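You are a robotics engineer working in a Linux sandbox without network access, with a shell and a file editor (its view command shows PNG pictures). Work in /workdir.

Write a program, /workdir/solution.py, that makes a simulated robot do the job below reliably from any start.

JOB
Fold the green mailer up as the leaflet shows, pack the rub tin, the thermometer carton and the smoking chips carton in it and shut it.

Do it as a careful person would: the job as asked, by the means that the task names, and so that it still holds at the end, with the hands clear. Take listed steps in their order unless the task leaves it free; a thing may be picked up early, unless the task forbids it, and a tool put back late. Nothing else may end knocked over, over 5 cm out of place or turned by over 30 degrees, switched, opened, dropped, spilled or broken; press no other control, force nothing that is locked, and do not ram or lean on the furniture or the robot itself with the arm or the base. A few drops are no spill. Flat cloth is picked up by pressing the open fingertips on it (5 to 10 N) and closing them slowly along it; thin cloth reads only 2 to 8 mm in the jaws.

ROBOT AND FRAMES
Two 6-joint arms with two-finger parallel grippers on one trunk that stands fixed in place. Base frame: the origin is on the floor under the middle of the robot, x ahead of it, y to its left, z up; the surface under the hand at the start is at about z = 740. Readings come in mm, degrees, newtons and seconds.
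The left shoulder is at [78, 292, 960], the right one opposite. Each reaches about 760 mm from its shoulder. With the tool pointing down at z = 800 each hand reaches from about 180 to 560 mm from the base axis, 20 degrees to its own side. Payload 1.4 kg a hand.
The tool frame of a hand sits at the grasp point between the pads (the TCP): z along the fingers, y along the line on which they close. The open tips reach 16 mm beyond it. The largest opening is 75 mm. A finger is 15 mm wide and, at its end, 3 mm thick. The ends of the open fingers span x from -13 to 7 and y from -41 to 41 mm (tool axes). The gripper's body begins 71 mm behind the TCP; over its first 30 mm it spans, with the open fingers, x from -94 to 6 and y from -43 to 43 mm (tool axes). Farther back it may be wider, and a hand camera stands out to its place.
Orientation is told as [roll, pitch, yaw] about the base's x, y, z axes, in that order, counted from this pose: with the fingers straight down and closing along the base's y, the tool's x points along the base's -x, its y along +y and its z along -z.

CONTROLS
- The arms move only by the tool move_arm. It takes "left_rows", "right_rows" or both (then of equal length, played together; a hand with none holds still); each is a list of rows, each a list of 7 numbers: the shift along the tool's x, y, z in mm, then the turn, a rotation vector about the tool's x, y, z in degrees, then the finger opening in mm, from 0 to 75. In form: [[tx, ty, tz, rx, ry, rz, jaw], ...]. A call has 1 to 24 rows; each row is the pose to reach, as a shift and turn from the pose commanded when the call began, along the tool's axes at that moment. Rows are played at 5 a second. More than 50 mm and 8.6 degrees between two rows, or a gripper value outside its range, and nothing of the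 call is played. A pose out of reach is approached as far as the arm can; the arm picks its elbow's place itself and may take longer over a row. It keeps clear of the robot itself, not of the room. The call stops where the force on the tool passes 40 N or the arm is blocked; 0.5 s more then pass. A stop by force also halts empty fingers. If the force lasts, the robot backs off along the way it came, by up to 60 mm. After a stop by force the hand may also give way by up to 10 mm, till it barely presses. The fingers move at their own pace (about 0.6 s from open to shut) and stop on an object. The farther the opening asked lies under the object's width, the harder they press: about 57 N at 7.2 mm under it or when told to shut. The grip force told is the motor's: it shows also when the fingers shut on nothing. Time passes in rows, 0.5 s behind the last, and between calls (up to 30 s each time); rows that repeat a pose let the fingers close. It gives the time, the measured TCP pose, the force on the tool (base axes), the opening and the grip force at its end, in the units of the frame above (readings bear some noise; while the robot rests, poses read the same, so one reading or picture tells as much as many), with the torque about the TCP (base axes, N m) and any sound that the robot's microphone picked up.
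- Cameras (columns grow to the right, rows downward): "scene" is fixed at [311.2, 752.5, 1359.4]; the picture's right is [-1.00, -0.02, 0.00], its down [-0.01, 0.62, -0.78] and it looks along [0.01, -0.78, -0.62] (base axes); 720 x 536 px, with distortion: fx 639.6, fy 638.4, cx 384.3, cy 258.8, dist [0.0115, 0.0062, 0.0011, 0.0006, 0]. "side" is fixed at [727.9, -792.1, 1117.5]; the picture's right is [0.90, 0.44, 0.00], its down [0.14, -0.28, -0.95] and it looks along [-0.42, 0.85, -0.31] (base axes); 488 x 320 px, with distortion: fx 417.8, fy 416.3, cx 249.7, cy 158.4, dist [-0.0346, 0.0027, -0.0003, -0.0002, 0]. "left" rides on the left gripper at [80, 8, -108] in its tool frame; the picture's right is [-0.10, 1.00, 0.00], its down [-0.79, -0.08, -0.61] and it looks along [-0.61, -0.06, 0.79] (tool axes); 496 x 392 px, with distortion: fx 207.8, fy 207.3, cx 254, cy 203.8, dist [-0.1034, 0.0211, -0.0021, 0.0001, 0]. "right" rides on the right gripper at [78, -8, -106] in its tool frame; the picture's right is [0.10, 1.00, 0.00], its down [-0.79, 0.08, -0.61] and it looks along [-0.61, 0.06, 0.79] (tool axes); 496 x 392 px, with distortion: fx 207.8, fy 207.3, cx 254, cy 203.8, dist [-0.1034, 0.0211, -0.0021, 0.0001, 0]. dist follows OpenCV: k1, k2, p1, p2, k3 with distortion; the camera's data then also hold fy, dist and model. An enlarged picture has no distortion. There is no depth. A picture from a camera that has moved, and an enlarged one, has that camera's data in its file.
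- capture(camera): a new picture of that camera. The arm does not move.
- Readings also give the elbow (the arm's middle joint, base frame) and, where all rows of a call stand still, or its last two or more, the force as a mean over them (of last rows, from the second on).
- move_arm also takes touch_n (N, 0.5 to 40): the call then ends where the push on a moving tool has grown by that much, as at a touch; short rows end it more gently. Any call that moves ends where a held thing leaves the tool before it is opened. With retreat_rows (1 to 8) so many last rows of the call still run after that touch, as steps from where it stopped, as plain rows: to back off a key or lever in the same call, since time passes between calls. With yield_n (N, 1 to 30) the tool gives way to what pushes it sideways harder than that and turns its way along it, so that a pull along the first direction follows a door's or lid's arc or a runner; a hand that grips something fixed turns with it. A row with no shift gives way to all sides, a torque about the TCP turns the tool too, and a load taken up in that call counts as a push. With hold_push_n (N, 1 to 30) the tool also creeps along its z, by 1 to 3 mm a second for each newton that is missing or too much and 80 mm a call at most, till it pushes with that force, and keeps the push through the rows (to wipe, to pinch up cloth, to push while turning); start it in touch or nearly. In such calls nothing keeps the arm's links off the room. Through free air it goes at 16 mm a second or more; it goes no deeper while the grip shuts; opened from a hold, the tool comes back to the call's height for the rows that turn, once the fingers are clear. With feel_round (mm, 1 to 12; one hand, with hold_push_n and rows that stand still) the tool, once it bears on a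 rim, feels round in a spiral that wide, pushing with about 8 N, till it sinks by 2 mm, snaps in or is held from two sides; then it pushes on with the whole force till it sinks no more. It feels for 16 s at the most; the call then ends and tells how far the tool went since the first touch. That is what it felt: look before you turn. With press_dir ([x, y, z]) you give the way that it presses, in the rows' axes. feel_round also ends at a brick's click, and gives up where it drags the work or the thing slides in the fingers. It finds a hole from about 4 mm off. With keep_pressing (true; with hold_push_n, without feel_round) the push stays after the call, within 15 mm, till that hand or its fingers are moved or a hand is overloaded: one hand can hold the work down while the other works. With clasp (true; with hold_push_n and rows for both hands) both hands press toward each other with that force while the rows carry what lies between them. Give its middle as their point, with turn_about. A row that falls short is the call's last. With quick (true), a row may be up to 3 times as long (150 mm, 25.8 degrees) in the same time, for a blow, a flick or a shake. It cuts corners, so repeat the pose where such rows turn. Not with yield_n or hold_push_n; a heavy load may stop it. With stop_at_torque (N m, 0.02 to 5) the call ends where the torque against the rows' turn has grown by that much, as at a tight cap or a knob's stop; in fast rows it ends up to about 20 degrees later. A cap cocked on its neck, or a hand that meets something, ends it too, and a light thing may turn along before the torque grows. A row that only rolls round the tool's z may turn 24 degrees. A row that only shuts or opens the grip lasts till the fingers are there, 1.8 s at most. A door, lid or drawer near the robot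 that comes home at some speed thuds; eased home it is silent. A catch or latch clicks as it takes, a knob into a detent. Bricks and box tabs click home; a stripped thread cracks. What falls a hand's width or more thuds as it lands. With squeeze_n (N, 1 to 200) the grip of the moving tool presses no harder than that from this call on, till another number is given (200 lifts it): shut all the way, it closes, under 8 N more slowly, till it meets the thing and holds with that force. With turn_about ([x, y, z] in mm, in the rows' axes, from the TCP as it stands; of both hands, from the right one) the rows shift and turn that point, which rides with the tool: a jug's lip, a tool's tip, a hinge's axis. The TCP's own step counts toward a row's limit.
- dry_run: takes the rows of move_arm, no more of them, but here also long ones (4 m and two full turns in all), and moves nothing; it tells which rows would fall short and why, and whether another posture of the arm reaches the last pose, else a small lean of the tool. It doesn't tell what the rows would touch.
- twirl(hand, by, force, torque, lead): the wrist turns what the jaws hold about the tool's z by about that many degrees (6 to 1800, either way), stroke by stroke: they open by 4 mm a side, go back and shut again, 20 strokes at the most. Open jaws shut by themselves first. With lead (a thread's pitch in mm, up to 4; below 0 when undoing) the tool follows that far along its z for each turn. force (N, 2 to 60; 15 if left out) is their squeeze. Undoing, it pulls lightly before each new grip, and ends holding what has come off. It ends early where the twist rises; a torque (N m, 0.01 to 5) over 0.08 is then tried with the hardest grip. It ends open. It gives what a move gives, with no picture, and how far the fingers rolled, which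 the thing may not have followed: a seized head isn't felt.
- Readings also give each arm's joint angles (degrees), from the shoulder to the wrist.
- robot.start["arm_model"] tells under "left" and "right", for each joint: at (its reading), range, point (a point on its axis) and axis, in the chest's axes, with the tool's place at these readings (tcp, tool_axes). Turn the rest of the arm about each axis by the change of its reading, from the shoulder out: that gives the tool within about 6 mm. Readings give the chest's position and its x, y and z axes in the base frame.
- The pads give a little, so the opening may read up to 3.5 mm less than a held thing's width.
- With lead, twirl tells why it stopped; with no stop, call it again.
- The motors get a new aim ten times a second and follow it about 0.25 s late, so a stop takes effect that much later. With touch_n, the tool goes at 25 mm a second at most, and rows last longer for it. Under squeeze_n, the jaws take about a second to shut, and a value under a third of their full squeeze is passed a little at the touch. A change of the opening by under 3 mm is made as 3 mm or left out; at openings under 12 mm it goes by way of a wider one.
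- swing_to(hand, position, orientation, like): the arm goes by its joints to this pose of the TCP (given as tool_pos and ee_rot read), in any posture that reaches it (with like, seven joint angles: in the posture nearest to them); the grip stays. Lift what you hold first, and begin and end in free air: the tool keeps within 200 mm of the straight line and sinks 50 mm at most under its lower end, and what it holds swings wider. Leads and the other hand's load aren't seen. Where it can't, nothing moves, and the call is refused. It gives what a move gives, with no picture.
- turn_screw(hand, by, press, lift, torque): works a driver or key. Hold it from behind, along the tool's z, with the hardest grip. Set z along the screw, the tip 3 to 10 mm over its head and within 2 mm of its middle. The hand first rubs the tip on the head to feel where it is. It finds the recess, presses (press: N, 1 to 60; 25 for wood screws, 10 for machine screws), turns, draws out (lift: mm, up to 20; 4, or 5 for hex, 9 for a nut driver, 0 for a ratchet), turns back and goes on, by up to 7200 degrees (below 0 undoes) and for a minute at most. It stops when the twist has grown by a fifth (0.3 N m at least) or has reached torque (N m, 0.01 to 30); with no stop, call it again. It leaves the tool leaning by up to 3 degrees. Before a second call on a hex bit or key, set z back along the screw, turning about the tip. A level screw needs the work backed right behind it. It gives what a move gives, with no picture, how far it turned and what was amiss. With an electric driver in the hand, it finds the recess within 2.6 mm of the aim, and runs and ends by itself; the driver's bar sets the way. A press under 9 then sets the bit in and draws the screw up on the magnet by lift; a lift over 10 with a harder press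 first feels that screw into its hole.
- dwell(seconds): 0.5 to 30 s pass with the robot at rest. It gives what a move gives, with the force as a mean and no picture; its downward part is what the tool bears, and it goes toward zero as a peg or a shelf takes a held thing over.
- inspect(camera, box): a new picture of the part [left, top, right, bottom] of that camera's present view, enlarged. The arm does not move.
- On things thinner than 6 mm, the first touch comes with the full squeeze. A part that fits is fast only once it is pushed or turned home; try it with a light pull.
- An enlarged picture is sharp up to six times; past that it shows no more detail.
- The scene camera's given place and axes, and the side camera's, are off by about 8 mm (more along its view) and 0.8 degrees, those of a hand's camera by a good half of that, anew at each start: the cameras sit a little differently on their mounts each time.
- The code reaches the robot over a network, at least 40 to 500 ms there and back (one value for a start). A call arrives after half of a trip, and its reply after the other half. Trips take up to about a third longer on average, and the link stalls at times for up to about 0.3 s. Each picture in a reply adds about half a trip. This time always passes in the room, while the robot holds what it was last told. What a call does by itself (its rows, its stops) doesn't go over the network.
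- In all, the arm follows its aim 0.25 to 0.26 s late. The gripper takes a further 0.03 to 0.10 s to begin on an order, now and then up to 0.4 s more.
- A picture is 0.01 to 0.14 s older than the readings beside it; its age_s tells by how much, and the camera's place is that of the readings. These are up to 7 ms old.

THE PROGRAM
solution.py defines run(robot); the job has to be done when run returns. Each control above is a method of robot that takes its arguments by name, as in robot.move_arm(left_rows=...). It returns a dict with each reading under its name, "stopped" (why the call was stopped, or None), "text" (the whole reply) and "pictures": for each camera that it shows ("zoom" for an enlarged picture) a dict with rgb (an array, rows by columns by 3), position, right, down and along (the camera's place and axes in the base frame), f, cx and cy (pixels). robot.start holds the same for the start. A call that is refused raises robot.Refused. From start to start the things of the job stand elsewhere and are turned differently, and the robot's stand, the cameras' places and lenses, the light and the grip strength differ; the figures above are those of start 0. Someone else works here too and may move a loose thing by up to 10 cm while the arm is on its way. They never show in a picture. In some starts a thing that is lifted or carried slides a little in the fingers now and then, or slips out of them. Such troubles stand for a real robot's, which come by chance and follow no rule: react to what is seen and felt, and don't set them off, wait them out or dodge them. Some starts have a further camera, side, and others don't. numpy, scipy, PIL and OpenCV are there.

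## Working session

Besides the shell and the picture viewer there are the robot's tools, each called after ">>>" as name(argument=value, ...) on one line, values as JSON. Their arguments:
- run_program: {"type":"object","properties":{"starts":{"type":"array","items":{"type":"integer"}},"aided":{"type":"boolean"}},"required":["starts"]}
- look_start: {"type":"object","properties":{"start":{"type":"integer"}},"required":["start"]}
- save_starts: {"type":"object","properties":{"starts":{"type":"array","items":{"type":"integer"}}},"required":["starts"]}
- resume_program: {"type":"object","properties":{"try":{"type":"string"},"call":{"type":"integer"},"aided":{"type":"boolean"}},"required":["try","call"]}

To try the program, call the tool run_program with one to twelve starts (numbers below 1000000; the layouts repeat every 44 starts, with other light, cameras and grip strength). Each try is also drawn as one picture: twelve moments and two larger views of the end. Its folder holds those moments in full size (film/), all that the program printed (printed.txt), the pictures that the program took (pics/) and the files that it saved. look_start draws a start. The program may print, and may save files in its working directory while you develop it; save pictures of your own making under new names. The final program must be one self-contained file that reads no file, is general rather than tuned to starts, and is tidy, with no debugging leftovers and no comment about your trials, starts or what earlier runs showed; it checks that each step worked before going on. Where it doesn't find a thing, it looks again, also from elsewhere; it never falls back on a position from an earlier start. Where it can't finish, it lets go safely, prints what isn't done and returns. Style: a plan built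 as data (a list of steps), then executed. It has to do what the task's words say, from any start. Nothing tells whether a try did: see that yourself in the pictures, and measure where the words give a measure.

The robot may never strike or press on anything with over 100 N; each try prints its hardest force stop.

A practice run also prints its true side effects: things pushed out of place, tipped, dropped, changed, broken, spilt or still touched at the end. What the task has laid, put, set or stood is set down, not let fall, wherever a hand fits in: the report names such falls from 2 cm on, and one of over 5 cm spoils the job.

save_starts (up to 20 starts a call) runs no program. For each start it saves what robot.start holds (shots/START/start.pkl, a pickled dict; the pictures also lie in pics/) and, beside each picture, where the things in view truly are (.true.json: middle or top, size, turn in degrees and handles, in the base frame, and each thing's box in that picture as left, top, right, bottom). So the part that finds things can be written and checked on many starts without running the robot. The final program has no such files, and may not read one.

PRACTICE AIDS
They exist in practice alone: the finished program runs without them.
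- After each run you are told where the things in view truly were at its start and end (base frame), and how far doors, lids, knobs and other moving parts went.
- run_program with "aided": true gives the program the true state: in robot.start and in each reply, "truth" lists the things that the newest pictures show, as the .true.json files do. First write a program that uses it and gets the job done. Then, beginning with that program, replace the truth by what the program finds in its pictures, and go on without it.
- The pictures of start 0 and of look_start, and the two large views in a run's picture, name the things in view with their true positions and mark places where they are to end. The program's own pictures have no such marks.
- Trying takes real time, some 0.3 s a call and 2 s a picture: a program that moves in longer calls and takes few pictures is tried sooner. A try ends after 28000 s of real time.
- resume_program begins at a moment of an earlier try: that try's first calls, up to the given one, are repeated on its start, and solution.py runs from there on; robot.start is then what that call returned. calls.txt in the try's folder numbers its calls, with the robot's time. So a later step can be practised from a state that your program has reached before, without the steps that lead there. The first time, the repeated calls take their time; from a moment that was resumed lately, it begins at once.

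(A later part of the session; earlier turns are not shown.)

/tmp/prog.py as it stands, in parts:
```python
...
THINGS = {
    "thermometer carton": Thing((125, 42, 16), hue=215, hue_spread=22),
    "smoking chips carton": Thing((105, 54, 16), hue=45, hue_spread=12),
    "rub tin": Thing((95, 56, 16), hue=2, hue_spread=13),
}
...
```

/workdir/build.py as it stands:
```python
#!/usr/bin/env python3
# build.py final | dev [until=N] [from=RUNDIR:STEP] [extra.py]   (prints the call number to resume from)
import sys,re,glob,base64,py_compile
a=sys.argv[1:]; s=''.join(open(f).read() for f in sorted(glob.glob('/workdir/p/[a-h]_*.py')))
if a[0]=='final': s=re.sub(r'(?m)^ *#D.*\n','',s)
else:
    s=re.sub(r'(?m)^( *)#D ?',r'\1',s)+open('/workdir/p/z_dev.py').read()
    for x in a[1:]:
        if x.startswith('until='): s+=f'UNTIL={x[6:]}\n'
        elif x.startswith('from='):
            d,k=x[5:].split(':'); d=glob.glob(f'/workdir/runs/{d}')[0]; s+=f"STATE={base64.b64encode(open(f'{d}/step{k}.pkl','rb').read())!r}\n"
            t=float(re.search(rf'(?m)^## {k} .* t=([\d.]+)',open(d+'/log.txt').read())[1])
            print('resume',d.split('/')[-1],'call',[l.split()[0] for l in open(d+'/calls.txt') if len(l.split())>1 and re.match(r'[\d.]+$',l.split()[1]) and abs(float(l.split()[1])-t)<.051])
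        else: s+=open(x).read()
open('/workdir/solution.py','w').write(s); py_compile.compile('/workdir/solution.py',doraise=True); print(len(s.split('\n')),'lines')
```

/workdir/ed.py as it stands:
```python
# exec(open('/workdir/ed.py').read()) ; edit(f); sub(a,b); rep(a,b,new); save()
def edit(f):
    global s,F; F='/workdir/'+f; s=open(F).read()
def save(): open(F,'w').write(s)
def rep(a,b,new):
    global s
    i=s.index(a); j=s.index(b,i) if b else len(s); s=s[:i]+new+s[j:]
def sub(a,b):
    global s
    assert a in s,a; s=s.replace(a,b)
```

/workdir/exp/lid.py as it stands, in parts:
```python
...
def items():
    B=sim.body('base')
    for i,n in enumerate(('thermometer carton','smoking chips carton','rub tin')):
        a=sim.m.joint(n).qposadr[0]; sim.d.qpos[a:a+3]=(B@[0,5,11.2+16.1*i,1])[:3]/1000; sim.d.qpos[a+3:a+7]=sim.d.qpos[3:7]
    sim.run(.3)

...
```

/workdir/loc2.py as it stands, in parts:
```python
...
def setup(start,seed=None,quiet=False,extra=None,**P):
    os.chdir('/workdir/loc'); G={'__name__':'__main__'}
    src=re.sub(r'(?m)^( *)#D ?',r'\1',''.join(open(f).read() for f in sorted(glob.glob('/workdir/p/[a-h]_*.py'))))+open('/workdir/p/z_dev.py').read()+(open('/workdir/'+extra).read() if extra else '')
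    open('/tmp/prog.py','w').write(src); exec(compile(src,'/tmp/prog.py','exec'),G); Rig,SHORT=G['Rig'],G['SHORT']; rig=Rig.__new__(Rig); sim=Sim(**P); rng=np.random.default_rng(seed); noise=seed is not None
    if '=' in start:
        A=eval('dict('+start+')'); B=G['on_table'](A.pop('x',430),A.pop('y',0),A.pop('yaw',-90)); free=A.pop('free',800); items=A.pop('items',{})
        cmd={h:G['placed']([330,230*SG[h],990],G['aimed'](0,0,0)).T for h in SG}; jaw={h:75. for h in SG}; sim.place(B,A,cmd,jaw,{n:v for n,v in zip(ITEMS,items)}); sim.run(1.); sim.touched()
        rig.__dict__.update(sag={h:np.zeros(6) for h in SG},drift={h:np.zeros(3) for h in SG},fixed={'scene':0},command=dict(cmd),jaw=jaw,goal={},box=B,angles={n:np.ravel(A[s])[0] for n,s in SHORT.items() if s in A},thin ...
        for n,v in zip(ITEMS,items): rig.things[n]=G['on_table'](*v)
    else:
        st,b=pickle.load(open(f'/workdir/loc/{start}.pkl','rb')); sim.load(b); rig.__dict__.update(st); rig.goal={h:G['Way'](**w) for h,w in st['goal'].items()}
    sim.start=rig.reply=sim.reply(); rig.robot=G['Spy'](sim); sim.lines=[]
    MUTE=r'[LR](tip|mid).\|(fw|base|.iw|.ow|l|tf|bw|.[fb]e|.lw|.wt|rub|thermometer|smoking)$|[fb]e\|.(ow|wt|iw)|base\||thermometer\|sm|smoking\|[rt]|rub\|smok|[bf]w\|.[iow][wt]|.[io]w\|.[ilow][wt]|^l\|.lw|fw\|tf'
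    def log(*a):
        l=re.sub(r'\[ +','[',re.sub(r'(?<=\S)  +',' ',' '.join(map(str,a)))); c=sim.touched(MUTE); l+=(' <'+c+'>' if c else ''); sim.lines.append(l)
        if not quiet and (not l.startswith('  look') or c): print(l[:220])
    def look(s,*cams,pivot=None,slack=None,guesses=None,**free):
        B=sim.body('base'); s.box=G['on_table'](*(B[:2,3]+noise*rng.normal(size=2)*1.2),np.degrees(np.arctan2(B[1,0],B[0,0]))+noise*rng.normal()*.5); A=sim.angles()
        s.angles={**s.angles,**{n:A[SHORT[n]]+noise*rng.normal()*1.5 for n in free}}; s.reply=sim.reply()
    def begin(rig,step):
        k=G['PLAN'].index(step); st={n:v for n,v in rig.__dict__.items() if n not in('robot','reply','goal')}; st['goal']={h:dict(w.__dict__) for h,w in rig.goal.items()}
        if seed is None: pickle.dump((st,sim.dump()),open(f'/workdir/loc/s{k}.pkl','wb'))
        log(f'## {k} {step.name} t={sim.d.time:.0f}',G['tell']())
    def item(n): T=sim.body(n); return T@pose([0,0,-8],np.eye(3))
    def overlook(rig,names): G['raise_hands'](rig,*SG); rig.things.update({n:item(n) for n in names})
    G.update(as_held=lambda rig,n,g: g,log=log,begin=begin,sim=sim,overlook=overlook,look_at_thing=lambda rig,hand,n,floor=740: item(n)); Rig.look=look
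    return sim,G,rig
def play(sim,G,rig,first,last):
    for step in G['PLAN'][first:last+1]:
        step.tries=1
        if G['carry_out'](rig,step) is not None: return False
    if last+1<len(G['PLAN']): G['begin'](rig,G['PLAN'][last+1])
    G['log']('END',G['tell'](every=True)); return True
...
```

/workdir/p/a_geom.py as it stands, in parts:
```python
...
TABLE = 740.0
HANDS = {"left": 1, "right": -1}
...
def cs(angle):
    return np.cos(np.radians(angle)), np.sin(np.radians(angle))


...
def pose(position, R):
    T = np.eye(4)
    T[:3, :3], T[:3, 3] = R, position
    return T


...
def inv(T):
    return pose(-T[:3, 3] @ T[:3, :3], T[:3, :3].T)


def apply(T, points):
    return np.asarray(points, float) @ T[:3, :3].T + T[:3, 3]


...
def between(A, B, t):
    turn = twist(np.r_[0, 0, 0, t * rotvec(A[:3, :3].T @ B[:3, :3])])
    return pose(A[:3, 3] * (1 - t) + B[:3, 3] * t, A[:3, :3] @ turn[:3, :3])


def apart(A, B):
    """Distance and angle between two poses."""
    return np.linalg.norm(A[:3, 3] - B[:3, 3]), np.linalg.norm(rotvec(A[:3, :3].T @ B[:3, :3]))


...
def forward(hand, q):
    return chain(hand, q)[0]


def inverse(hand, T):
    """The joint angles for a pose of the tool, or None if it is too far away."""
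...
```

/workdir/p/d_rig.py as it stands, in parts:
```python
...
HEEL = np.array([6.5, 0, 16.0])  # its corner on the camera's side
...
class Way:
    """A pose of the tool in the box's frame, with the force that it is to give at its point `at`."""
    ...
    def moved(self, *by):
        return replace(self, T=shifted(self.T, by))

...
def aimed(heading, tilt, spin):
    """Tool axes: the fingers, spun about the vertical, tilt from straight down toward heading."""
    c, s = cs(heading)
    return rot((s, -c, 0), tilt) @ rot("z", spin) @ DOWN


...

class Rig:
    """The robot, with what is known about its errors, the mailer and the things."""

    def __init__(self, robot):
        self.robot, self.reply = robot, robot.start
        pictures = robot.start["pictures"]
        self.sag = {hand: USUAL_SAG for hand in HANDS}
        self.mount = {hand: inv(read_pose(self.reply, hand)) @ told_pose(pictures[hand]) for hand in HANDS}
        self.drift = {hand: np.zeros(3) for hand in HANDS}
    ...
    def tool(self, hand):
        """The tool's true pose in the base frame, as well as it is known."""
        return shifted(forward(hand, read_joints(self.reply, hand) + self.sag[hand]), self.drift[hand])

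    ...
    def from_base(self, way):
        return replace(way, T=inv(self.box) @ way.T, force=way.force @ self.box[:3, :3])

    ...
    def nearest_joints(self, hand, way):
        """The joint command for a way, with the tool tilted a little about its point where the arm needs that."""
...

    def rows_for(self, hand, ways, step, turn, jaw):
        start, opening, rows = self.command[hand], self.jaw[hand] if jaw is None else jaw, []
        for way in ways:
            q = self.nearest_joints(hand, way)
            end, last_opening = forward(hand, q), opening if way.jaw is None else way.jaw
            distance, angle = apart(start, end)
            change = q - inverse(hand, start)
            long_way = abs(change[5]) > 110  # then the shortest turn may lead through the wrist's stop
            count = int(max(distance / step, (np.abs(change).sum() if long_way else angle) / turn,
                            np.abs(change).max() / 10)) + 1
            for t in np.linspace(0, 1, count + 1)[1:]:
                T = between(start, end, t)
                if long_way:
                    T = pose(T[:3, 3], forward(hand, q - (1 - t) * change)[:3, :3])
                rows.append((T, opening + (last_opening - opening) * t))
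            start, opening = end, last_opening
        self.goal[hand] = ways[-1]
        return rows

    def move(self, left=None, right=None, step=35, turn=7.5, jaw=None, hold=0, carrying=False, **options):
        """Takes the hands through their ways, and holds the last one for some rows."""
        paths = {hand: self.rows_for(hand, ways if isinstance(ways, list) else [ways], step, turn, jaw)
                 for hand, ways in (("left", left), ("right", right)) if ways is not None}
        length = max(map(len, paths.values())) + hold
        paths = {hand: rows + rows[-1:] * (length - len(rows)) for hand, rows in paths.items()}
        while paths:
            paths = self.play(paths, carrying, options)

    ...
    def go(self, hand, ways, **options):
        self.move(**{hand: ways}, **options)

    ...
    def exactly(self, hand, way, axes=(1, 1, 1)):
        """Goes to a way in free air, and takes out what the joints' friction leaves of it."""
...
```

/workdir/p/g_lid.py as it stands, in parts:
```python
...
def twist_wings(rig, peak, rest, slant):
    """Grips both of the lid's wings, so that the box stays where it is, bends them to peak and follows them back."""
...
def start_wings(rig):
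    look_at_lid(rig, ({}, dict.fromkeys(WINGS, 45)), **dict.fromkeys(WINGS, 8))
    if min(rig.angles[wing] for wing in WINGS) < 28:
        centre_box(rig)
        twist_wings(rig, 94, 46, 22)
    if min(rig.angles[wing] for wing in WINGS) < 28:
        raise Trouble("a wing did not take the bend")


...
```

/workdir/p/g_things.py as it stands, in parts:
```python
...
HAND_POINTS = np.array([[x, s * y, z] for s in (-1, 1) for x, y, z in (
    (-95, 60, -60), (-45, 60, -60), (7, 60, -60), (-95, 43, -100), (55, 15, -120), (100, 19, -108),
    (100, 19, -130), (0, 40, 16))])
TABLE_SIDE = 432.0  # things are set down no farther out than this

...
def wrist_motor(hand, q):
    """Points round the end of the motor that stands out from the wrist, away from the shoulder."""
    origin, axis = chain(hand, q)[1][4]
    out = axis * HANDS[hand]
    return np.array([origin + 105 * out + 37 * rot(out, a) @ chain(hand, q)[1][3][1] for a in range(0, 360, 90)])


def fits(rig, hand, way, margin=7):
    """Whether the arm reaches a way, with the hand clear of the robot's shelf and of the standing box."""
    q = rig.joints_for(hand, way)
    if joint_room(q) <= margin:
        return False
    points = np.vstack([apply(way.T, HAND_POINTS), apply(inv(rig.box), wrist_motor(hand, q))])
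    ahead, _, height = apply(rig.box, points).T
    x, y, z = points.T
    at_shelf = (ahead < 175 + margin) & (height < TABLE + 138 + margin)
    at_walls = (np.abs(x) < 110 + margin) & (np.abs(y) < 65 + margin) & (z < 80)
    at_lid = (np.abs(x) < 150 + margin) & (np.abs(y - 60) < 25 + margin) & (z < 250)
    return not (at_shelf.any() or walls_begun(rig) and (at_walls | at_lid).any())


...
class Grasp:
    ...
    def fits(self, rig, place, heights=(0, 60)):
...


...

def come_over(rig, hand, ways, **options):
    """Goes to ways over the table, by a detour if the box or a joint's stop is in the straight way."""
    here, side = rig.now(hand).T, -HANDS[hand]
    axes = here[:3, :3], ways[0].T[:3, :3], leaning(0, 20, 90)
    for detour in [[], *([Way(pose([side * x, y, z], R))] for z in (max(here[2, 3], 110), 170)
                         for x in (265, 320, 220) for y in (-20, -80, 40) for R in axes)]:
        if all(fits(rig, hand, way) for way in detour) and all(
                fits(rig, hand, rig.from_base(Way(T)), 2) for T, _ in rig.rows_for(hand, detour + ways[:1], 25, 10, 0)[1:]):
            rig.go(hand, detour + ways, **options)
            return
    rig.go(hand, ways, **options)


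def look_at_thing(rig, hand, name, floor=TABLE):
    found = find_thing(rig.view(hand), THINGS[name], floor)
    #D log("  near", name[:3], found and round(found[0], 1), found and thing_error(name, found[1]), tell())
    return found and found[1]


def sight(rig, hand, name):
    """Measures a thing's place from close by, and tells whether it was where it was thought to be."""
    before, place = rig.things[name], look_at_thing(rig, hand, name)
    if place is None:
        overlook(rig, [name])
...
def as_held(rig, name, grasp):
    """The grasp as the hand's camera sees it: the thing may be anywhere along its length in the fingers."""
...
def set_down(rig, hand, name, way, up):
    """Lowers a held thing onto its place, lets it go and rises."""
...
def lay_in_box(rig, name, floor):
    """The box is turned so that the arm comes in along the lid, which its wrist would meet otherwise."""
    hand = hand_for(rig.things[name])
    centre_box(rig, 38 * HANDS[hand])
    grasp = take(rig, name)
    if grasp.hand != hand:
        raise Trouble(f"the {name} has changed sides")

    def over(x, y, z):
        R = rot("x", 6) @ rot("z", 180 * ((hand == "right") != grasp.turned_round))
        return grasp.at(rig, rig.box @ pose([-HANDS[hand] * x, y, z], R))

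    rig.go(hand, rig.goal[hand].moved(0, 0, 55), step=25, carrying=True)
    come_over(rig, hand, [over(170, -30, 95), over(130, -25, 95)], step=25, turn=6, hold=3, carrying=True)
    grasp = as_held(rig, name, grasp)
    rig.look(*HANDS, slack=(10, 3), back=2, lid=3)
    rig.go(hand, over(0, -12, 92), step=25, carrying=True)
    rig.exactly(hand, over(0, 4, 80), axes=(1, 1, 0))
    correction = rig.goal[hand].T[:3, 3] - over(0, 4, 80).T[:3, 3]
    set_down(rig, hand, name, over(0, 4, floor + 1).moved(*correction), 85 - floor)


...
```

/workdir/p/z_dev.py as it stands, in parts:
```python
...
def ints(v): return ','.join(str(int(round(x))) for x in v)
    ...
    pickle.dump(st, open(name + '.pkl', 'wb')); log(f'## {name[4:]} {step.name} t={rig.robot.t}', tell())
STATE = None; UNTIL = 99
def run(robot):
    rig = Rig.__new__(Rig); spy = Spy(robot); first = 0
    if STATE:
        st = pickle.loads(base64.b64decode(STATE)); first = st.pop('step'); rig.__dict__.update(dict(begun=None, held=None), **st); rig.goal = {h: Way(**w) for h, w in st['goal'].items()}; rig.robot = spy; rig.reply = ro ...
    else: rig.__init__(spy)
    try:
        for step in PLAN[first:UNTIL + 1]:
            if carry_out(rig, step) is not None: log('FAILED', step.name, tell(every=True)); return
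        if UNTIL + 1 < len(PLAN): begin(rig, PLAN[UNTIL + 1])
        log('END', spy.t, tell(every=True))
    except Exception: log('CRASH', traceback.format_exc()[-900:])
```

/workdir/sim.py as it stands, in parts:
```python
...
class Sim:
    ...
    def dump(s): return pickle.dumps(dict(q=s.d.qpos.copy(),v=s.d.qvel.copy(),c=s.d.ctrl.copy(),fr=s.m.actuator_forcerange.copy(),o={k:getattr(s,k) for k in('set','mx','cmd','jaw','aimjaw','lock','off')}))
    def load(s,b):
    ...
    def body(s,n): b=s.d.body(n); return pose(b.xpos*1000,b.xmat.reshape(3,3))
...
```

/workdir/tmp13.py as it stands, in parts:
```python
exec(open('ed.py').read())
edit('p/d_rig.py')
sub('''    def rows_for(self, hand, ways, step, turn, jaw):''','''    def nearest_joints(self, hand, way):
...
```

```bash
cd /workdir && python3 - <<'E'
exec(open('ed.py').read())
edit('p/g_things.py')
sub('''    points = np.vstack([apply(way.T, HAND_POINTS), apply(inv(rig.box), wrist_motor(hand, q))])
''','''    points = np.vstack([apply(way.T, HAND_POINTS), apply(inv(rig.box), wrist_motor(hand, q)),
                        apply(way.T, HEEL) + HELD_POINTS * bool(rig.held)])
''')
sub('''TABLE_SIDE =''','''HELD_POINTS = 65 * np.array([(*cs(angle), -0.1) for angle in range(0, 360, 45)])
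TABLE_SIDE =''')
sub('''    grasp = as_held(rig, name, grasp)
    rig.look(*HANDS, slack=(10, 3), back=2, lid=3)
    rig.go(hand, over(0, -12, 92), step=25, carrying=True)
''','''    rig.look(*HANDS, slack=(10, 3), back=2, lid=3)
    rig.go(hand, over(0, -12, 92), step=25, hold=3, carrying=True)
    grasp = as_held(rig, name, grasp)
''')
save()
edit('p/g_lid.py'); sub('twist_wings(rig, 94, 46, 22)','twist_wings(rig, 91, 45, 18)'); save()
edit('loc2.py')
sub("    def look(s,","""    if os.environ.get('WATCH'):
        import traceback
        inner=sim.move_arm
        def watched(**k):
            old=sim.con; sim.con={}; r=inner(**k); hit={c:round(v,1) for c,v in sim.con.items() if re.search(os.environ['WATCH'],c)}
            if hit: print('    HIT',[f'{f.name}:{f.lineno}' for f in traceback.extract_stack() if 'prog' in f.filename and f.name not in('play','move','go','as_right','carry_out','<lambda>')][-3:],hit)
            sim.con={**old,**sim.con}; return r
        sim.move_arm=watched
    def look(s,""")
save()
edit('build.py'); sub("        elif x.startswith('from='):","        elif x.startswith('first='): s+=f'FIRST={x[6:]}\\n'\n        elif x.startswith('from='):"); save()
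edit('p/z_dev.py'); sub("STATE = None; UNTIL = 99","STATE = None; UNTIL = 99; FIRST = None"); sub("first = st.pop('step');","first = st.pop('step'); first = FIRST or first;"); save()
E
export WATCH='housing|plate|root|stick|cam|wrist|shelf|link4|forearm'; (python3 loc2.py "$(cat box.txt),items=[(560,-330,10),(380,390,80),(570,300,20)]" 18 21 2>&1 | cut -c1-170 > loc/a.txt &  python3 loc2.py "$(cat box.txt),items=[(340,-280,100),(600,150,80),(350,270,170)]" 18 21 seed=1 2>&1 | cut -c1-170 > loc/b.txt; wait); cat loc/a.txt loc/b.txt
```

```text
## 18 pack the thermometer carton t=1 {x=430 yaw=-90 fw=90 bw=90 rfe=90 rbe=90 rlw=-4 row=90 rwt=90 riw=90 lfe=90 lbe=90 llw=-4 low=90 lwt=90 liw=90}
    HIT ['lay_in_box:2099', 'centre_box:1416', 'clamp_front:1387'] {'Rhousing|tf': np.float64(1.6)}
    HIT ['lay_in_box:2099', 'centre_box:1416', 'clamp_front:1388'] {'Rhousing|tf': np.float64(1.5)}
  gripped r 184,298,8 e 0,0,0 F -1,1,0 w42 {x=433 y=-2 yaw=-128} <Rhousing|tf:2>
    HIT ['pack:2126', 'lay_in_box:2109', 'come_over:1925'] {'Rplate|tf': np.float64(0.9)}
  tilted right 6 6,-13,98 <rlw|thermometer:.8 Rplate|tf:.9>
    HIT ['pack:2126', 'lay_in_box:2111'] {'Rroot+|tf': np.float64(0.3)}
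  tilted right 2 6,3,86 <Rroot+|tf:.3>
    HIT ['pack:2126', 'lay_in_box:2113', 'exactly:785'] {'Rroot+|tf': np.float64(0.8)}
  tilted right 2 7,11,86 <Rroot+|tf:.8>
    HIT ['pack:2126', 'lay_in_box:2113', 'exactly:785'] {'Rroot+|tf': np.float64(0.6), 'Rroot+|rlw': np.float64(1.8)}
  tilted right 2 7,9,86 <Rroot+|tf:.6 Rroot+|rlw:2>
    HIT ['pack:2126', 'lay_in_box:2113', 'exactly:785'] {'Rroot+|rlw': np.float64(1.8)}
  tilted right 2 7,8,86 <Rroot+|rlw:2>
    HIT ['pack:2126', 'lay_in_box:2113', 'exactly:785'] {'Rroot+|rlw': np.float64(1.7)}
    HIT ['pack:2126', 'lay_in_box:2115', 'set_down:2025'] {'Rroot+|rlw': np.float64(11.1)}
    HIT ['pack:2126', 'lay_in_box:2115', 'set_down:2027'] {'Rroot+|rlw': np.float64(13.1)}
  down r -16,-13,74 e -23,-20,63 F 5,1,18 w42 {x=616 y=118 yaw=165 l=9 rlw=1} <Rroot+|rlw:13 rlw|thermometer:7 l|thermometer:4>
    HIT ['pack:2126', 'lay_in_box:2115', 'set_down:2029'] {'Rroot+|rlw': np.float64(12.1)}
  tilted right 2 7,8,92 <l|thermometer:4 Rroot+|rlw:12 rlw|thermometer:7>
  tilted right 12 0,-20,115
  tilted right 12 0,-20,115
    HIT ['pack:2127', 'lies_in_box:2091'] {'Lroot-|Rhousing': np.float64(10.9)}
    HIT ['lies_in_box:2092', 'park:876', 'raise_hands:867'] {'Lroot-|Rhousing': np.float64(16.6)}
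  TROUBLE the thermometer carton does not lie in the box {x=633 y=134 yaw=158 l=6 rlw=-4} <Lroot-|Rhousing:17>
real 6 sim 58
## 18 pack the thermometer carton t=1 {x=430 yaw=-90 fw=90 bw=90 rfe=90 rbe=90 rlw=-4 row=90 rwt=90 riw=90 lfe=90 lbe=90 llw=-4 low=90 lwt=90 liw=90}
    HIT ['lay_in_box:2099', 'centre_box:1416', 'clamp_front:1387'] {'Rhousing|tf': np.float64(1.7)}
    HIT ['lay_in_box:2099', 'centre_box:1416', 'clamp_front:1388'] {'Rhousing|tf': np.float64(1.9)}
  gripped r 281,102,8 e 0,0,1 F -1,0,1 w42 {x=433 y=-2 yaw=-128} <Rhousing|tf:2>
  down r 7,3,12 e 2,0,2 F 0,0,3 w42 {}
    HIT ['pack:2126', 'lay_in_box:2115', 'set_down:2029'] {'Rroot+|fw': np.float64(0.9)}
    HIT ['pack:2126', 'lay_in_box:2115', 'set_down:2031'] {'Rroot+|fw': np.float64(0.6)}
## 19 pack the smoking chips carton t=57 {x=431 y=0} <Rroot+|fw:.6>
    HIT ['lay_in_box:2099', 'centre_box:1416', 'clamp_front:1387'] {'Lhousing|tf': np.float64(0.2)}
    HIT ['lay_in_box:2099', 'centre_box:1416', 'clamp_front:1388'] {'Lhousing|tf': np.float64(0.2)}
    HIT ['lay_in_box:2099', 'centre_box:1416', 'clamp_front:1389'] {'Lhousing|tf': np.float64(0.2)}
  drag 8/7 0 3 l -90,212,17 e 0,-1,-1 F 4,1,5 w-0 {x=426 yaw=-52} <Lhousing|tf:.2>
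  gripped l -80,208,8 e 0,0,0 F 1,0,0 w54 {}
    HIT ['pack:2126', 'lay_in_box:2109', 'come_over:1925'] {'Lcam|tf': np.float64(0.8), 'Lroot-|l': np.float64(0.9), 'Lroot-|llw': np.float64(0.9), 'Lroot-|tf': np.float6
    HIT ['pack:2126', 'lay_in_box:2109', 'come_over:1925'] {'Lroot-|tf': np.float64(1.0)}
    HIT ['pack:2126', 'lay_in_box:2111'] {'Lroot-|tf': np.float64(1.2), 'Lroot-|l': np.float64(0.4), 'Lhousing|Rroot+': np.float64(1.8)}
    HIT ['pack:2126', 'lay_in_box:2113', 'exactly:785'] {'Lhousing|Rroot+': np.float64(0.9), 'Lhousing|tf': np.float64(0.2)}
    HIT ['pack:2126', 'lay_in_box:2115', 'set_down:2025'] {'Lhousing|tf': np.float64(8.4), 'Lroot-|l': np.float64(0.7)}
    HIT ['pack:2126', 'lay_in_box:2115', 'set_down:2027'] {'Lroot-|l': np.float64(1.9), 'Lhousing|tf': np.float64(11.2)}
  down l 14,-31,62 e 20,-34,36 F -4,-1,11 w54 {x=360 y=-199 yaw=-7 l=5} <Lcam|tf:.8 Lroot-|l:2 Lroot-|llw:.9 Lroot-|tf:1 Lhousing|Rroot+:.9 Lhousing|tf:11>
    HIT ['pack:2126', 'lay_in_box:2115', 'set_down:2029'] {'Lroot-|l': np.float64(2.6), 'Lhousing|tf': np.float64(11.2)}
    HIT ['pack:2126', 'lay_in_box:2115', 'set_down:2031'] {'Lroot-|l': np.float64(2.8), 'Lhousing|tf': np.float64(10.4)}
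    HIT ['pack:2127', 'lies_in_box:2089'] {'Lhousing|Rroot+': np.float64(4.6), 'Lroot-|tf': np.float64(0.3)}
    HIT ['pack:2127', 'lies_in_box:2091'] {'Lhousing|Rroot+': np.float64(26.7), 'Lroot-|tf': np.float64(0.9)}
  TROUBLE the smoking chips carton does not lie in the box {x=350 y=-210 yaw=-1 l=0} <Lroot-|l:3 Lhousing|tf:10 Lhousing|Rroot+:27 Lroot-|tf:.9>
real 17 sim 152
```

```bash
cd /workdir && python3 - <<'E'
exec(open('ed.py').read())
edit('p/d_rig.py')
rep('    def rows_for(self','    def move(self','''    def rows_for(self, hand, ways, step, turn, jaw):
        start, opening, rows = self.command[hand], self.jaw[hand] if jaw is None else jaw, []
        for way in ways:
            end, last_opening = forward(hand, self.nearest_joints(hand, way)), opening if way.jaw is None else way.jaw
            poses = poses_between(hand, start, end, step, turn)
            rows += zip(poses, np.linspace(opening, last_opening, len(poses) + 1)[1:])
            start, opening = end, last_opening
        self.goal[hand] = ways[-1]
        return rows

''')
sub('''class Rig:''','''def poses_between(hand, start, end, step, turn):
    """The tool's poses on its way from start to end, no more than step and turn apart."""
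    distance, angle = apart(start, end)
    q = inverse(hand, end)
    change = q - inverse(hand, start)
    long_way = abs(change[5]) > 110  # then the shortest turn may lead through the wrist's stop
    count = int(max(distance / step, (np.abs(change).sum() if long_way else angle) / turn,
                    np.abs(change).max() / 10)) + 1
    poses = [(t, between(start, end, t)) for t in np.linspace(0, 1, count + 1)[1:]]
    return [pose(T[:3, 3], forward(hand, q - (1 - t) * change)[:3, :3]) if long_way else T for t, T in poses]


class Rig:''')
save()
edit('p/g_things.py')
rep('def come_over(','def look_at_thing','''def come_over(rig, hand, ways, **options):
    """Goes to ways over the table, by a detour if the box or a joint's stop is in the straight way."""
    start, end = rig.tool(hand), rig.box @ ways[0].T
    blocked = 1000

    def cost(A, B):
        misfits = sum(not fits(rig, hand, rig.from_base(Way(T)), 2) for T in poses_between(hand, A, B, 25, 10))
        return blocked * misfits + np.dot(apart(A, B), (1, 2))

    detour = []
    if cost(start, end) > blocked:
        vias = [pose([x, y * HANDS[hand], TABLE + 160], R) for x, y, R in product(
            range(240, 570, 80), (170, 260, 350), (start[:3, :3], end[:3, :3], aimed(0, 20, 0)))]
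        vias = [T for T in vias if fits(rig, hand, rig.from_base(Way(T)))]
        there, on = [cost(start, T) for T in vias], [cost(T, end) for T in vias]
        pairs = sorted(product(range(len(vias)), repeat=2),
                       key=lambda p: there[p[0]] + np.dot(apart(vias[p[0]], vias[p[1]]), (1, 2)) + on[p[1]])
        detour = next([vias[i], vias[j]] for i, j in pairs if cost(vias[i], vias[j]) < blocked)
        #D log("  detour", *[ints(T[:2, 3]) for T in detour], int(cost(start, detour[0]) // 1000), int(cost(detour[1], end) // 1000))
    rig.go(hand, [rig.from_base(Way(T)) for T in detour] + ways, **options)


''')
save()
E
export WATCH='housing|plate|root|stick|cam|wrist|shelf|link4|forearm'; sed -i 's/hit={c:round(v,1)/hit={c:round(float(v),1)/' loc2.py; (python3 loc2.py "$(cat box.txt),items=[(560,-330,10),(380,390,80),(570,300,20)]" 18 21 2>&1 | cut -c1-170 > loc/a.txt &  python3 loc2.py "$(cat box.txt),items=[(340,-280,100),(600,150,80),(350,270,170)]" 18 21 seed=1 2>&1 | cut -c1-170 > loc/b.txt; wait); cat loc/a.txt loc/b.txt | grep -v "clamp_front.*housing|tf': [01]"
```

```text
## 18 pack the thermometer carton t=1 {x=430 yaw=-90 fw=90 bw=90 rfe=90 rbe=90 rlw=-4 row=90 rwt=90 riw=90 lfe=90 lbe=90 llw=-4 low=90 lwt=90 liw=90}
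  gripped r 184,298,8 e 0,0,0 F -1,1,0 w42 {x=433 y=-2 yaw=-128} <Rhousing|tf:2>
  detour 320,-260 320,-260 0 2
  down r 7,3,12 e 2,0,1 F 0,0,3 w42 {y=-0}
    HIT ['pack:2138', 'lay_in_box:2127', 'set_down:2041'] {'Rroot+|fw': 1.1}
## 19 pack the smoking chips carton t=58 {x=430} <Rroot+|fw:1>
    HIT ['lay_in_box:2111', 'centre_box:1420', 'unclamp:1405'] {'Rhousing|tf': 0.2}
  gripped l -334,197,8 e 0,0,1 F 0,0,0 w54 {x=427 yaw=-52} <Rhousing|tf:.2 Lhousing|tf:.3>
  detour 320,350 320,350 0 2
  down l -7,3,27 e -2,0,1 F 1,0,3 w54 {x=425 y=-3}
    HIT ['pack:2138', 'lay_in_box:2127', 'set_down:2041'] {'Lroot+|l': 1.3}
    HIT ['pack:2138', 'lay_in_box:2127', 'set_down:2043'] {'Lroot+|l': 0.6}
## 20 pack the rub tin t=134 {} <Lroot+|l:.6>
  gripped l -156,295,8 e 0,0,0 F 1,1,0 w56 {x=422 y=-6}
  detour 320,350 320,350 0 2
    HIT ['pack:2138', 'lay_in_box:2127', 'set_down:2039'] {'Lroot+|l': 0.2}
  down l -7,2,43 e -2,-1,0 F 1,0,3 w56 {x=418 y=-8} <Lroot+|l:.2>
    HIT ['pack:2138', 'lay_in_box:2127', 'set_down:2041'] {'Lroot+|l': 0.7}
    HIT ['pack:2138', 'lay_in_box:2127', 'set_down:2043'] {'Lroot+|l': 1.0}
    HIT ['pack:2139', 'lies_in_box:2101'] {'Lroot+|l': 0.4}
## 21 turn the box back t=169 {x=415 y=-10} <Lroot+|l:.4>
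## 22 bend the lid's flap t=191 {x=426 y=0 yaw=-90}
END {x=426 yaw=-90 fw=90 bw=89 rfe=90 rbe=90 rlw=-4 row=90 rwt=90 riw=90 lfe=90 lbe=90 llw=-4 low=90 lwt=90 liw=90}
real 22 sim 191
## 18 pack the thermometer carton t=1 {x=430 yaw=-90 fw=90 bw=90 rfe=90 rbe=90 rlw=-4 row=90 rwt=90 riw=90 lfe=90 lbe=90 llw=-4 low=90 lwt=90 liw=90}
  gripped r 281,102,8 e 0,0,1 F -1,0,1 w42 {x=433 y=-2 yaw=-128} <Rhousing|tf:2>
  detour 320,-260 320,-260 0 2
  down r 7,3,12 e 2,0,2 F 0,0,3 w42 {}
    HIT ['pack:2138', 'lay_in_box:2127', 'set_down:2041'] {'Rroot+|fw': 0.8}
    HIT ['pack:2138', 'lay_in_box:2127', 'set_down:2043'] {'Rroot+|fw': 0.6}
## 19 pack the smoking chips carton t=60 {x=431 y=0} <Rroot+|fw:.6>
  detour 480,260 480,260 0 0 <Lhousing|tf:.2>
  drag 8/7 0 3 l -90,212,17 e 0,-1,-1 F 4,1,5 w-0 {x=426 yaw=-52}
  detour 560,260 560,260 0 0
  gripped l -82,210,8 e -1,1,0 F -2,-1,0 w54 {}
  detour 480,260 320,350 0 2
  down l -7,3,27 e -2,-1,1 F 1,0,3 w54 {x=423 y=-2}
    HIT ['pack:2138', 'lay_in_box:2127', 'set_down:2041'] {'Lroot-|fw': 0.2, 'Lroot+|l': 0.7}
    HIT ['pack:2138', 'lay_in_box:2127', 'set_down:2043'] {'Lroot+|l': 0.6}
## 20 pack the rub tin t=160 {} <Lroot-|fw:.2 Lroot+|l:.6>
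  gripped l -264,107,8 e 0,0,1 F 1,0,0 w56 {x=420 y=-5}
  detour 320,350 320,350 0 2
    HIT ['pack:2138', 'lay_in_box:2125', 'exactly:788'] {'Lroot+|l': 0.2}
    HIT ['pack:2138', 'lay_in_box:2125', 'exactly:788'] {'Lroot+|l': 0.3}
    HIT ['pack:2138', 'lay_in_box:2127', 'set_down:2037'] {'Lroot+|l': 0.2}
    HIT ['pack:2138', 'lay_in_box:2127', 'set_down:2039'] {'Lroot+|l': 0.9}
  down l -7,2,43 e -2,-1,1 F 1,0,3 w56 {x=416 y=-7} <Lroot+|l:.9>
    HIT ['pack:2138', 'lay_in_box:2127', 'set_down:2041'] {'Lroot+|l': 1.6}
    HIT ['pack:2138', 'lay_in_box:2127', 'set_down:2043'] {'Lroot+|l': 1.4}
    HIT ['pack:2139', 'lies_in_box:2101'] {'Lroot+|l': 0.2}
## 21 turn the box back t=191 {x=414} <Lroot+|l:.2>
## 22 bend the lid's flap t=213 {x=426 y=2 yaw=-90}
END {x=426 y=2 yaw=-90 fw=90 bw=89 rfe=90 rbe=90 rlw=-4 row=90 rwt=90 riw=90 lfe=90 lbe=90 llw=-4 low=90 lwt=90 liw=90}
real 28 sim 213
```

```bash
cd /workdir && python3 - <<'E'
exec(open('ed.py').read())
edit('p/g_things.py')
sub('[over(170, -30, 95), over(130, -25, 95)]','[over(195, -35, 115), over(130, -25, 95)]')
sub('''    rig.exactly(hand, over(0, 4, 80), axes=(1, 1, 0))
    correction = rig.goal[hand].T[:3, 3] - over(0, 4, 80).T[:3, 3]
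    set_down(rig, hand, name, over(0, 4, floor + 1).moved(*correction), 85 - floor)
''','''    y = 27 - THINGS[name].size[1] / 2  # the rear finger just clears the lid
    rig.exactly(hand, over(0, y, 80), axes=(1, 1, 0))
    correction = rig.goal[hand].T[:3, 3] - over(0, y, 80).T[:3, 3]
    set_down(rig, hand, name, over(0, y, floor + 1).moved(*correction), 85 - floor)
''')
save()
E
export WATCH='housing|plate|root|stick|cam|wrist|shelf|link4|forearm';  (python3 loc2.py "$(cat box.txt),items=[(620,-100,10),(300,390,80),(370,200,20)]" 18 21 seed=3 2>&1 | cut -c1-170 > loc/a.txt &  python3 loc2.py "$(cat box.txt),items=[(290,-180,30),(600,390,130),(290,330,170)]" 18 21 seed=2 2>&1 | cut -c1-170 > loc/b.txt; wait); cat loc/a.txt loc/b.txt | grep -v "clamp.*housing|tf': [01]"; ./build.py dev from=062_start20:18
```

```text
## 18 pack the thermometer carton t=1 {x=430 yaw=-90 fw=90 bw=90 rfe=90 rbe=90 rlw=-4 row=90 rwt=90 riw=90 lfe=90 lbe=90 llw=-4 low=90 lwt=90 liw=90}
    HIT ['lay_in_box:2111', 'centre_box:1419', 'clamp_front:1390'] {'Rhousing|tf': 2.5}
    HIT ['lay_in_box:2111', 'centre_box:1419', 'clamp_front:1391'] {'Rhousing|tf': 3.0}
  TROUBLE no hand gets at the thermometer carton {x=437 yaw=-128} <Rhousing|tf:3>
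real 2 sim 24
## 18 pack the thermometer carton t=1 {x=430 yaw=-90 fw=90 bw=90 rfe=90 rbe=90 rlw=-4 row=90 rwt=90 riw=90 lfe=90 lbe=90 llw=-4 low=90 lwt=90 liw=90}
  TROUBLE no hand gets at the thermometer carton {yaw=-128} <Rhousing|tf:1>
real 3 sim 24
resume 062_start20 call ['538']
2291 lines
```

```bash
cd /workdir && grep -l "layouts.pkl" *.py; python3 -c "
import pickle; L=pickle.load(open('loc/layouts.pkl','rb')); print(type(L),len(L)); print(L[0] if isinstance(L,list) else list(L.items())[0])"; cat $(grep -l "layouts.pkl" *.py | tail -1)
```

```text
tmp4.py
<class 'dict'> 44
(0, {'x': 237.0, 'y': -20.0, 'yaw': -95.0, 'free': 620, 'items': [(254.0, -349.0, 124.0), (482.0, 179.0, 145.0), (345.0, 331.0, 16.0)], 'edge': np.float64(106.53687954467841)})
from loc2 import *
L=pickle.load(open('/workdir/loc/layouts.pkl','rb'))
for s in eval(sys.argv[1]):
    A=dict(L[s]); edge=A.pop('edge')
    sim,G,rig=setup(','.join(f'{k}={v}' for k,v in A.items()).replace('np.float64',''),seed=s,quiet=len(sys.argv)<3)
    rig.free_from=np.clip(edge+100,270,360)
    ok=play(sim,G,rig,3,5); txt='\n'.join(sim.lines); con=set(re.findall(r'[\w+-]+\|[\w+-]+(?=:)',txt))
    items=[(*sim.body(n)[:2,3].round().tolist(),round(G['yaw_of'](sim.body(n)))) for n in ITEMS]
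    print(s,*[f'{i[0]:.0f},{i[1]:.0f}' for i in items[1:]],'ok' if ok else sim.lines[-1][:90],'grip',txt.count('gripped'),'nudge',txt.count('nudged'),'slid',txt.count('slid '),*con,end=' | ')
    print(items) if len(sys.argv)>2 else 0
    sim,G,rig=setup(f"x=430,y=0,free={A['free']},fw=88,bw=88,rfe=90,lfe=90,rbe=90,lbe=90,row=90,low=90,rwt=89,lwt=89,riw=91,liw=91,items={items}",seed=s,quiet=len(sys.argv)<3)
    rig.free_from=np.clip(edge+100,270,360)
    ok=play(sim,G,rig,16,18); txt='\n'.join(sim.lines); con=set(re.findall(r'[\w+-]+\|[\w+-]+(?=:)',txt))
    print('ok' if ok else sim.lines[-1][:90],'nudge',txt.count('nudged'),*con,flush=True)
```

```bash
cd /workdir && cat > tmp23.py <<'E'
from loc2 import *
L=pickle.load(open('/workdir/loc/layouts.pkl','rb')); out={}
for s in eval(sys.argv[1]):
    A=dict(L[s]); edge=A.pop('edge')
    sim,G,rig=setup(','.join(f'{k}={v}' for k,v in A.items()).replace('np.float64',''),seed=s,quiet=True)
    rig.free_from=np.clip(edge+100,270,360)
    ok=play(sim,G,rig,3,5); txt='\n'.join(sim.lines); con=set(re.findall(r'[\w+-]+\|[\w+-]+(?=:)',txt))
    items=[(*sim.body(n)[:2,3].round().tolist(),round(G['yaw_of'](sim.body(n)))) for n in ITEMS]
    print(s,*[f'{i[0]:.0f},{i[1]:.0f},{i[2]}' for i in items],'ok' if ok else sim.lines[-1][:90],'grip',txt.count('gripped'),'drag',txt.count('drag'),'det',txt.count('detour'),*con,flush=True)
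    out[s]=dict(items=items,free=A['free'],free_from=rig.free_from); pickle.dump(out,open(f'/workdir/loc/aside{sys.argv[2]}.pkl','wb'))
E
unset WATCH; (python3 tmp23.py "range(0,44,2)" 0 > loc/a.txt 2>&1 & python3 tmp23.py "range(1,44,2)" 1 > loc/b.txt 2>&1; wait); cat loc/a.txt loc/b.txt | cut -c1-150
```

```text
0 254,-349,124 460,406,180 345,331,16 ok grip 1 drag 1 det 0
2 522,-478,-112 350,380,90 613,370,-45 ok grip 2 drag 3 det 0
4 388,-404,0 312,316,-81 399,405,180 ok grip 2 drag 1 det 0
6 389,-404,0 328,321,180 340,404,180 ok grip 3 drag 2 det 0
8 392,-405,180 392,404,0 262,367,133 ok grip 2 drag 3 det 0
10 387,-404,0 269,381,90 374,375,-114 ok grip 2 drag 1 det 0
12 388,-405,-180 253,457,98 553,440,155 ok grip 1 drag 1 det 0
14 388,-405,0 352,380,90 269,379,90 ok grip 3 drag 1 det 0
16 393,-405,0 465,405,-180 356,380,90 ok grip 3 drag 2 det 0
18 387,-405,0 424,405,180 320,382,100 ok grip 2 drag 1 det 0
20 340,-394,-120 328,322,0 304,404,-180 ok grip 2 drag 5 det 0
22 338,-496,59 352,379,90 269,380,90 ok grip 2 drag 1 det 0
24 392,-404,-180 463,405,0 356,380,90 ok grip 3 drag 3 det 0
26 388,-404,0 352,368,90 304,475,-178 ok grip 2 drag 1 det 0
28 395,-404,0 442,404,180 330,348,-103 ok grip 2 drag 1 det 0
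30 396,-404,0 421,405,0 310,347,-94 ok grip 2 drag 2 det 0
32 559,-474,129 358,381,90 466,405,0 ok grip 2 drag 2 det 0
34 388,-404,0 391,424,-154 520,405,0 ok grip 2 drag 1 det 0
36 395,-404,0 347,381,90 454,405,0 ok grip 3 drag 1 det 0
38 522,-451,39 610,370,-45 358,380,90 ok grip 2 drag 2 det 0
40 339,-403,-13 269,378,90 353,379,90 ok grip 2 drag 1 det 0
42 388,-404,0 317,380,0 405,456,137 ok grip 2 drag 1 det 0 llw|smoking
1 386,-404,0 350,380,90 458,405,0 ok grip 3 drag 2 det 0
3 389,-404,0 352,380,90 243,347,46 ok grip 2 drag 1 det 0
5 394,-404,0 638,296,67 326,375,74 ok grip 1 drag 1 det 0
7 389,-404,0 352,380,90 231,351,131 ok grip 2 drag 1 det 0
9 482,-491,115 454,405,-180 346,381,90 ok grip 2 drag 1 det 0
11 388,-404,0 293,380,90 400,404,0 ok grip 3 drag 1 det 0
13 293,-405,-121 436,405,180 323,328,46 ok grip 1 drag 1 det 0
15 388,-405,0 460,405,0 352,380,90 ok grip 3 drag 1 det 0
17 394,-405,180 634,373,-158 495,419,-116 ok grip 1 drag 1 det 0
19 395,-404,180 648,390,-37 358,380,90 ok grip 2 drag 1 det 0
21 392,-404,0 475,405,0 344,404,-180 ok grip 3 drag 2 det 0
23 543,-370,-135 377,250,-25 510,183,-180   tilted right 2 -214,-75,187 <liw|thermometer:.3> grip 6 drag 0 det 0 liw|thermometer
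25 318,-462,138 352,379,90 269,380,90 ok grip 2 drag 2 det 0
27 260,-434,19 352,380,90 269,381,90 ok grip 2 drag 3 det 0
29 394,-404,0 465,405,180 358,381,90 ok grip 3 drag 2 det 0
31 388,-404,0 435,405,180 302,360,153 ok grip 2 drag 1 det 0
33 453,-475,173 269,379,90 352,381,90 ok grip 2 drag 1 det 0
35 388,-404,0 353,380,90 617,370,-45 ok grip 3 drag 5 det 0
37 591,-482,105 358,380,-90 466,404,0 ok grip 2 drag 1 det 0
39 388,-404,0 352,380,90 203,327,-116 ok grip 2 drag 1 det 0
41 389,-404,180 474,404,0 353,380,90 ok grip 3 drag 1 det 0
43 388,-405,0 353,379,90 223,328,130 ok grip 2 drag 1 det 0
```

>>> resume_program(try="062_start20", call=538, aided=true)

```text
start 20: the program ran to its end; ended at 1335 s after 264 calls; force stops 0; side effects: none; picture: runs/063_start20/film.png
truly, at the start (base frame, mm): green mailer middle [420.0, -9.0, 741.0], turned 91.0 degrees; rub tin middle [220.0, 265.0, 748.0], turned -161.0 degrees; green mailer inside top [416.0, -10.0, 743.0], turned 91.0 degrees; thermometer carton middle [340.0, -394.0, 748.0], turned -120.0 degrees; smoking chips carton middle [392.0, 338.0, 748.0], turned 57.0 degrees; green mailer right back ear middle [332.0, 101.0, 741.0], turned to 0.0 degrees (shut 90.0, open 0.0); green mailer right lid wing middle [246.0, 94.0, 741.0], turned to 0.0 degrees (shut 90.0, open 0.0); green mailer left lid wing middle [252.0, -122.0, 741.0], turned to 0.0 degrees (shut 90.0, open 0.0); green mailer lid middle [248.0, -14.0, 741.0], turned to -0.0 degrees (shut 90.0, open 0.0); green mailer right wall top middle [416.0, 158.0, 741.0], turned to -0.0 degrees (shut 90.0, open 0.0); green mailer right outer wall middle [417.0, 120.0, 741.0], turned to -0.0 degrees (shut 90.0, open 0.0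); green mailer left back ear middle [338.0, -124.0, 741.0], turned to 0.0 degrees (shut 90.0, open 0.0); green mailer back wall middle [333.0, -12.0, 741.0], turned to -0.0 degrees (shut 90.0, open 0.0); green mailer right inner wall middle [415.0, 196.0, 741.0], turned to -0.0 degrees (shut 90.0, open 0.0); green mailer tuck flap middle [166.0, -16.0, 741.0], turned to -0.0 degrees (shut 90.0, open 0.0); green mailer left outer wall middle [424.0, -138.0, 741.0], turned to -0.0 degrees (shut 90.0, open 0.0)
truly, at the end (base frame, mm): green mailer left wall top middle [432.0, 89.0, 813.0], turned to 79.5 degrees (shut 90.0, open 0.0); green mailer right wall top middle [451.0, -90.0, 813.0], turned to 79.6 degrees (shut 90.0, open 0.0); green mailer left outer wall middle [431.0, 93.0, 777.0], turned to 89.7 degrees (shut 90.0, open 0.0); green mailer right outer wall middle [451.0, -93.0, 777.0], turned to 89.7 degrees (shut 90.0, open 0.0); green mailer left inner wall middle [432.0, 85.0, 779.0], turned to 99.8 degrees (shut 90.0, open 0.0); green mailer right inner wall middle [450.0, -86.0, 779.0], turned to 99.7 degrees (shut 90.0, open 0.0); green mailer lid middle [441.0, 0.0, 810.0], turned to 91.5 degrees (shut 90.0, open 0.0); green mailer front wall middle [389.0, -6.0, 777.0], turned to 89.3 degrees (shut 90.0, open 0.0); green mailer tuck flap middle [392.0, -6.0, 776.0], turned to 88.1 degrees (shut 90.0, open 0.0)
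truly, parts that move: green mailer right back ear turns from 90 (shut) to 0 (open) degrees: 0 at the start, -48.9 to 170.9 on the way, 89.5 at the end; green mailer right lid wing turns from 90 (shut) to 0 (open) degrees: 0 at the start, -25 to 167.2 on the way, 95.5 at the end; green mailer left lid wing turns from 90 (shut) to 0 (open) degrees: 0 at the start, -23.2 to 165.3 on the way, 94.3 at the end; green mailer lid turns from 90 (shut) to 0 (open) degrees: -0 at the start, -2.5 to 91.5 on the way, 91.5 at the end; green mailer right wall top turns from 90 (shut) to 0 (open) degrees: -0 at the start, -0.1 to 99.1 on the way, 79.6 at the end; green mailer right outer wall turns from 90 (shut) to 0 (open) degrees: -0 at the start, -0.4 to 90.3 on the way, 89.7 at the end; green mailer left back ear turns from 90 (shut) to 0 (open) degrees: 0 at the start, -48.9 to 159.7 on the way, 89.5 at the end; green mailer back wall turns from 90 (shut) to 0 (open) degrees: -0 at the start, -0 to 153.4 on the way, 91.1 at the end
```

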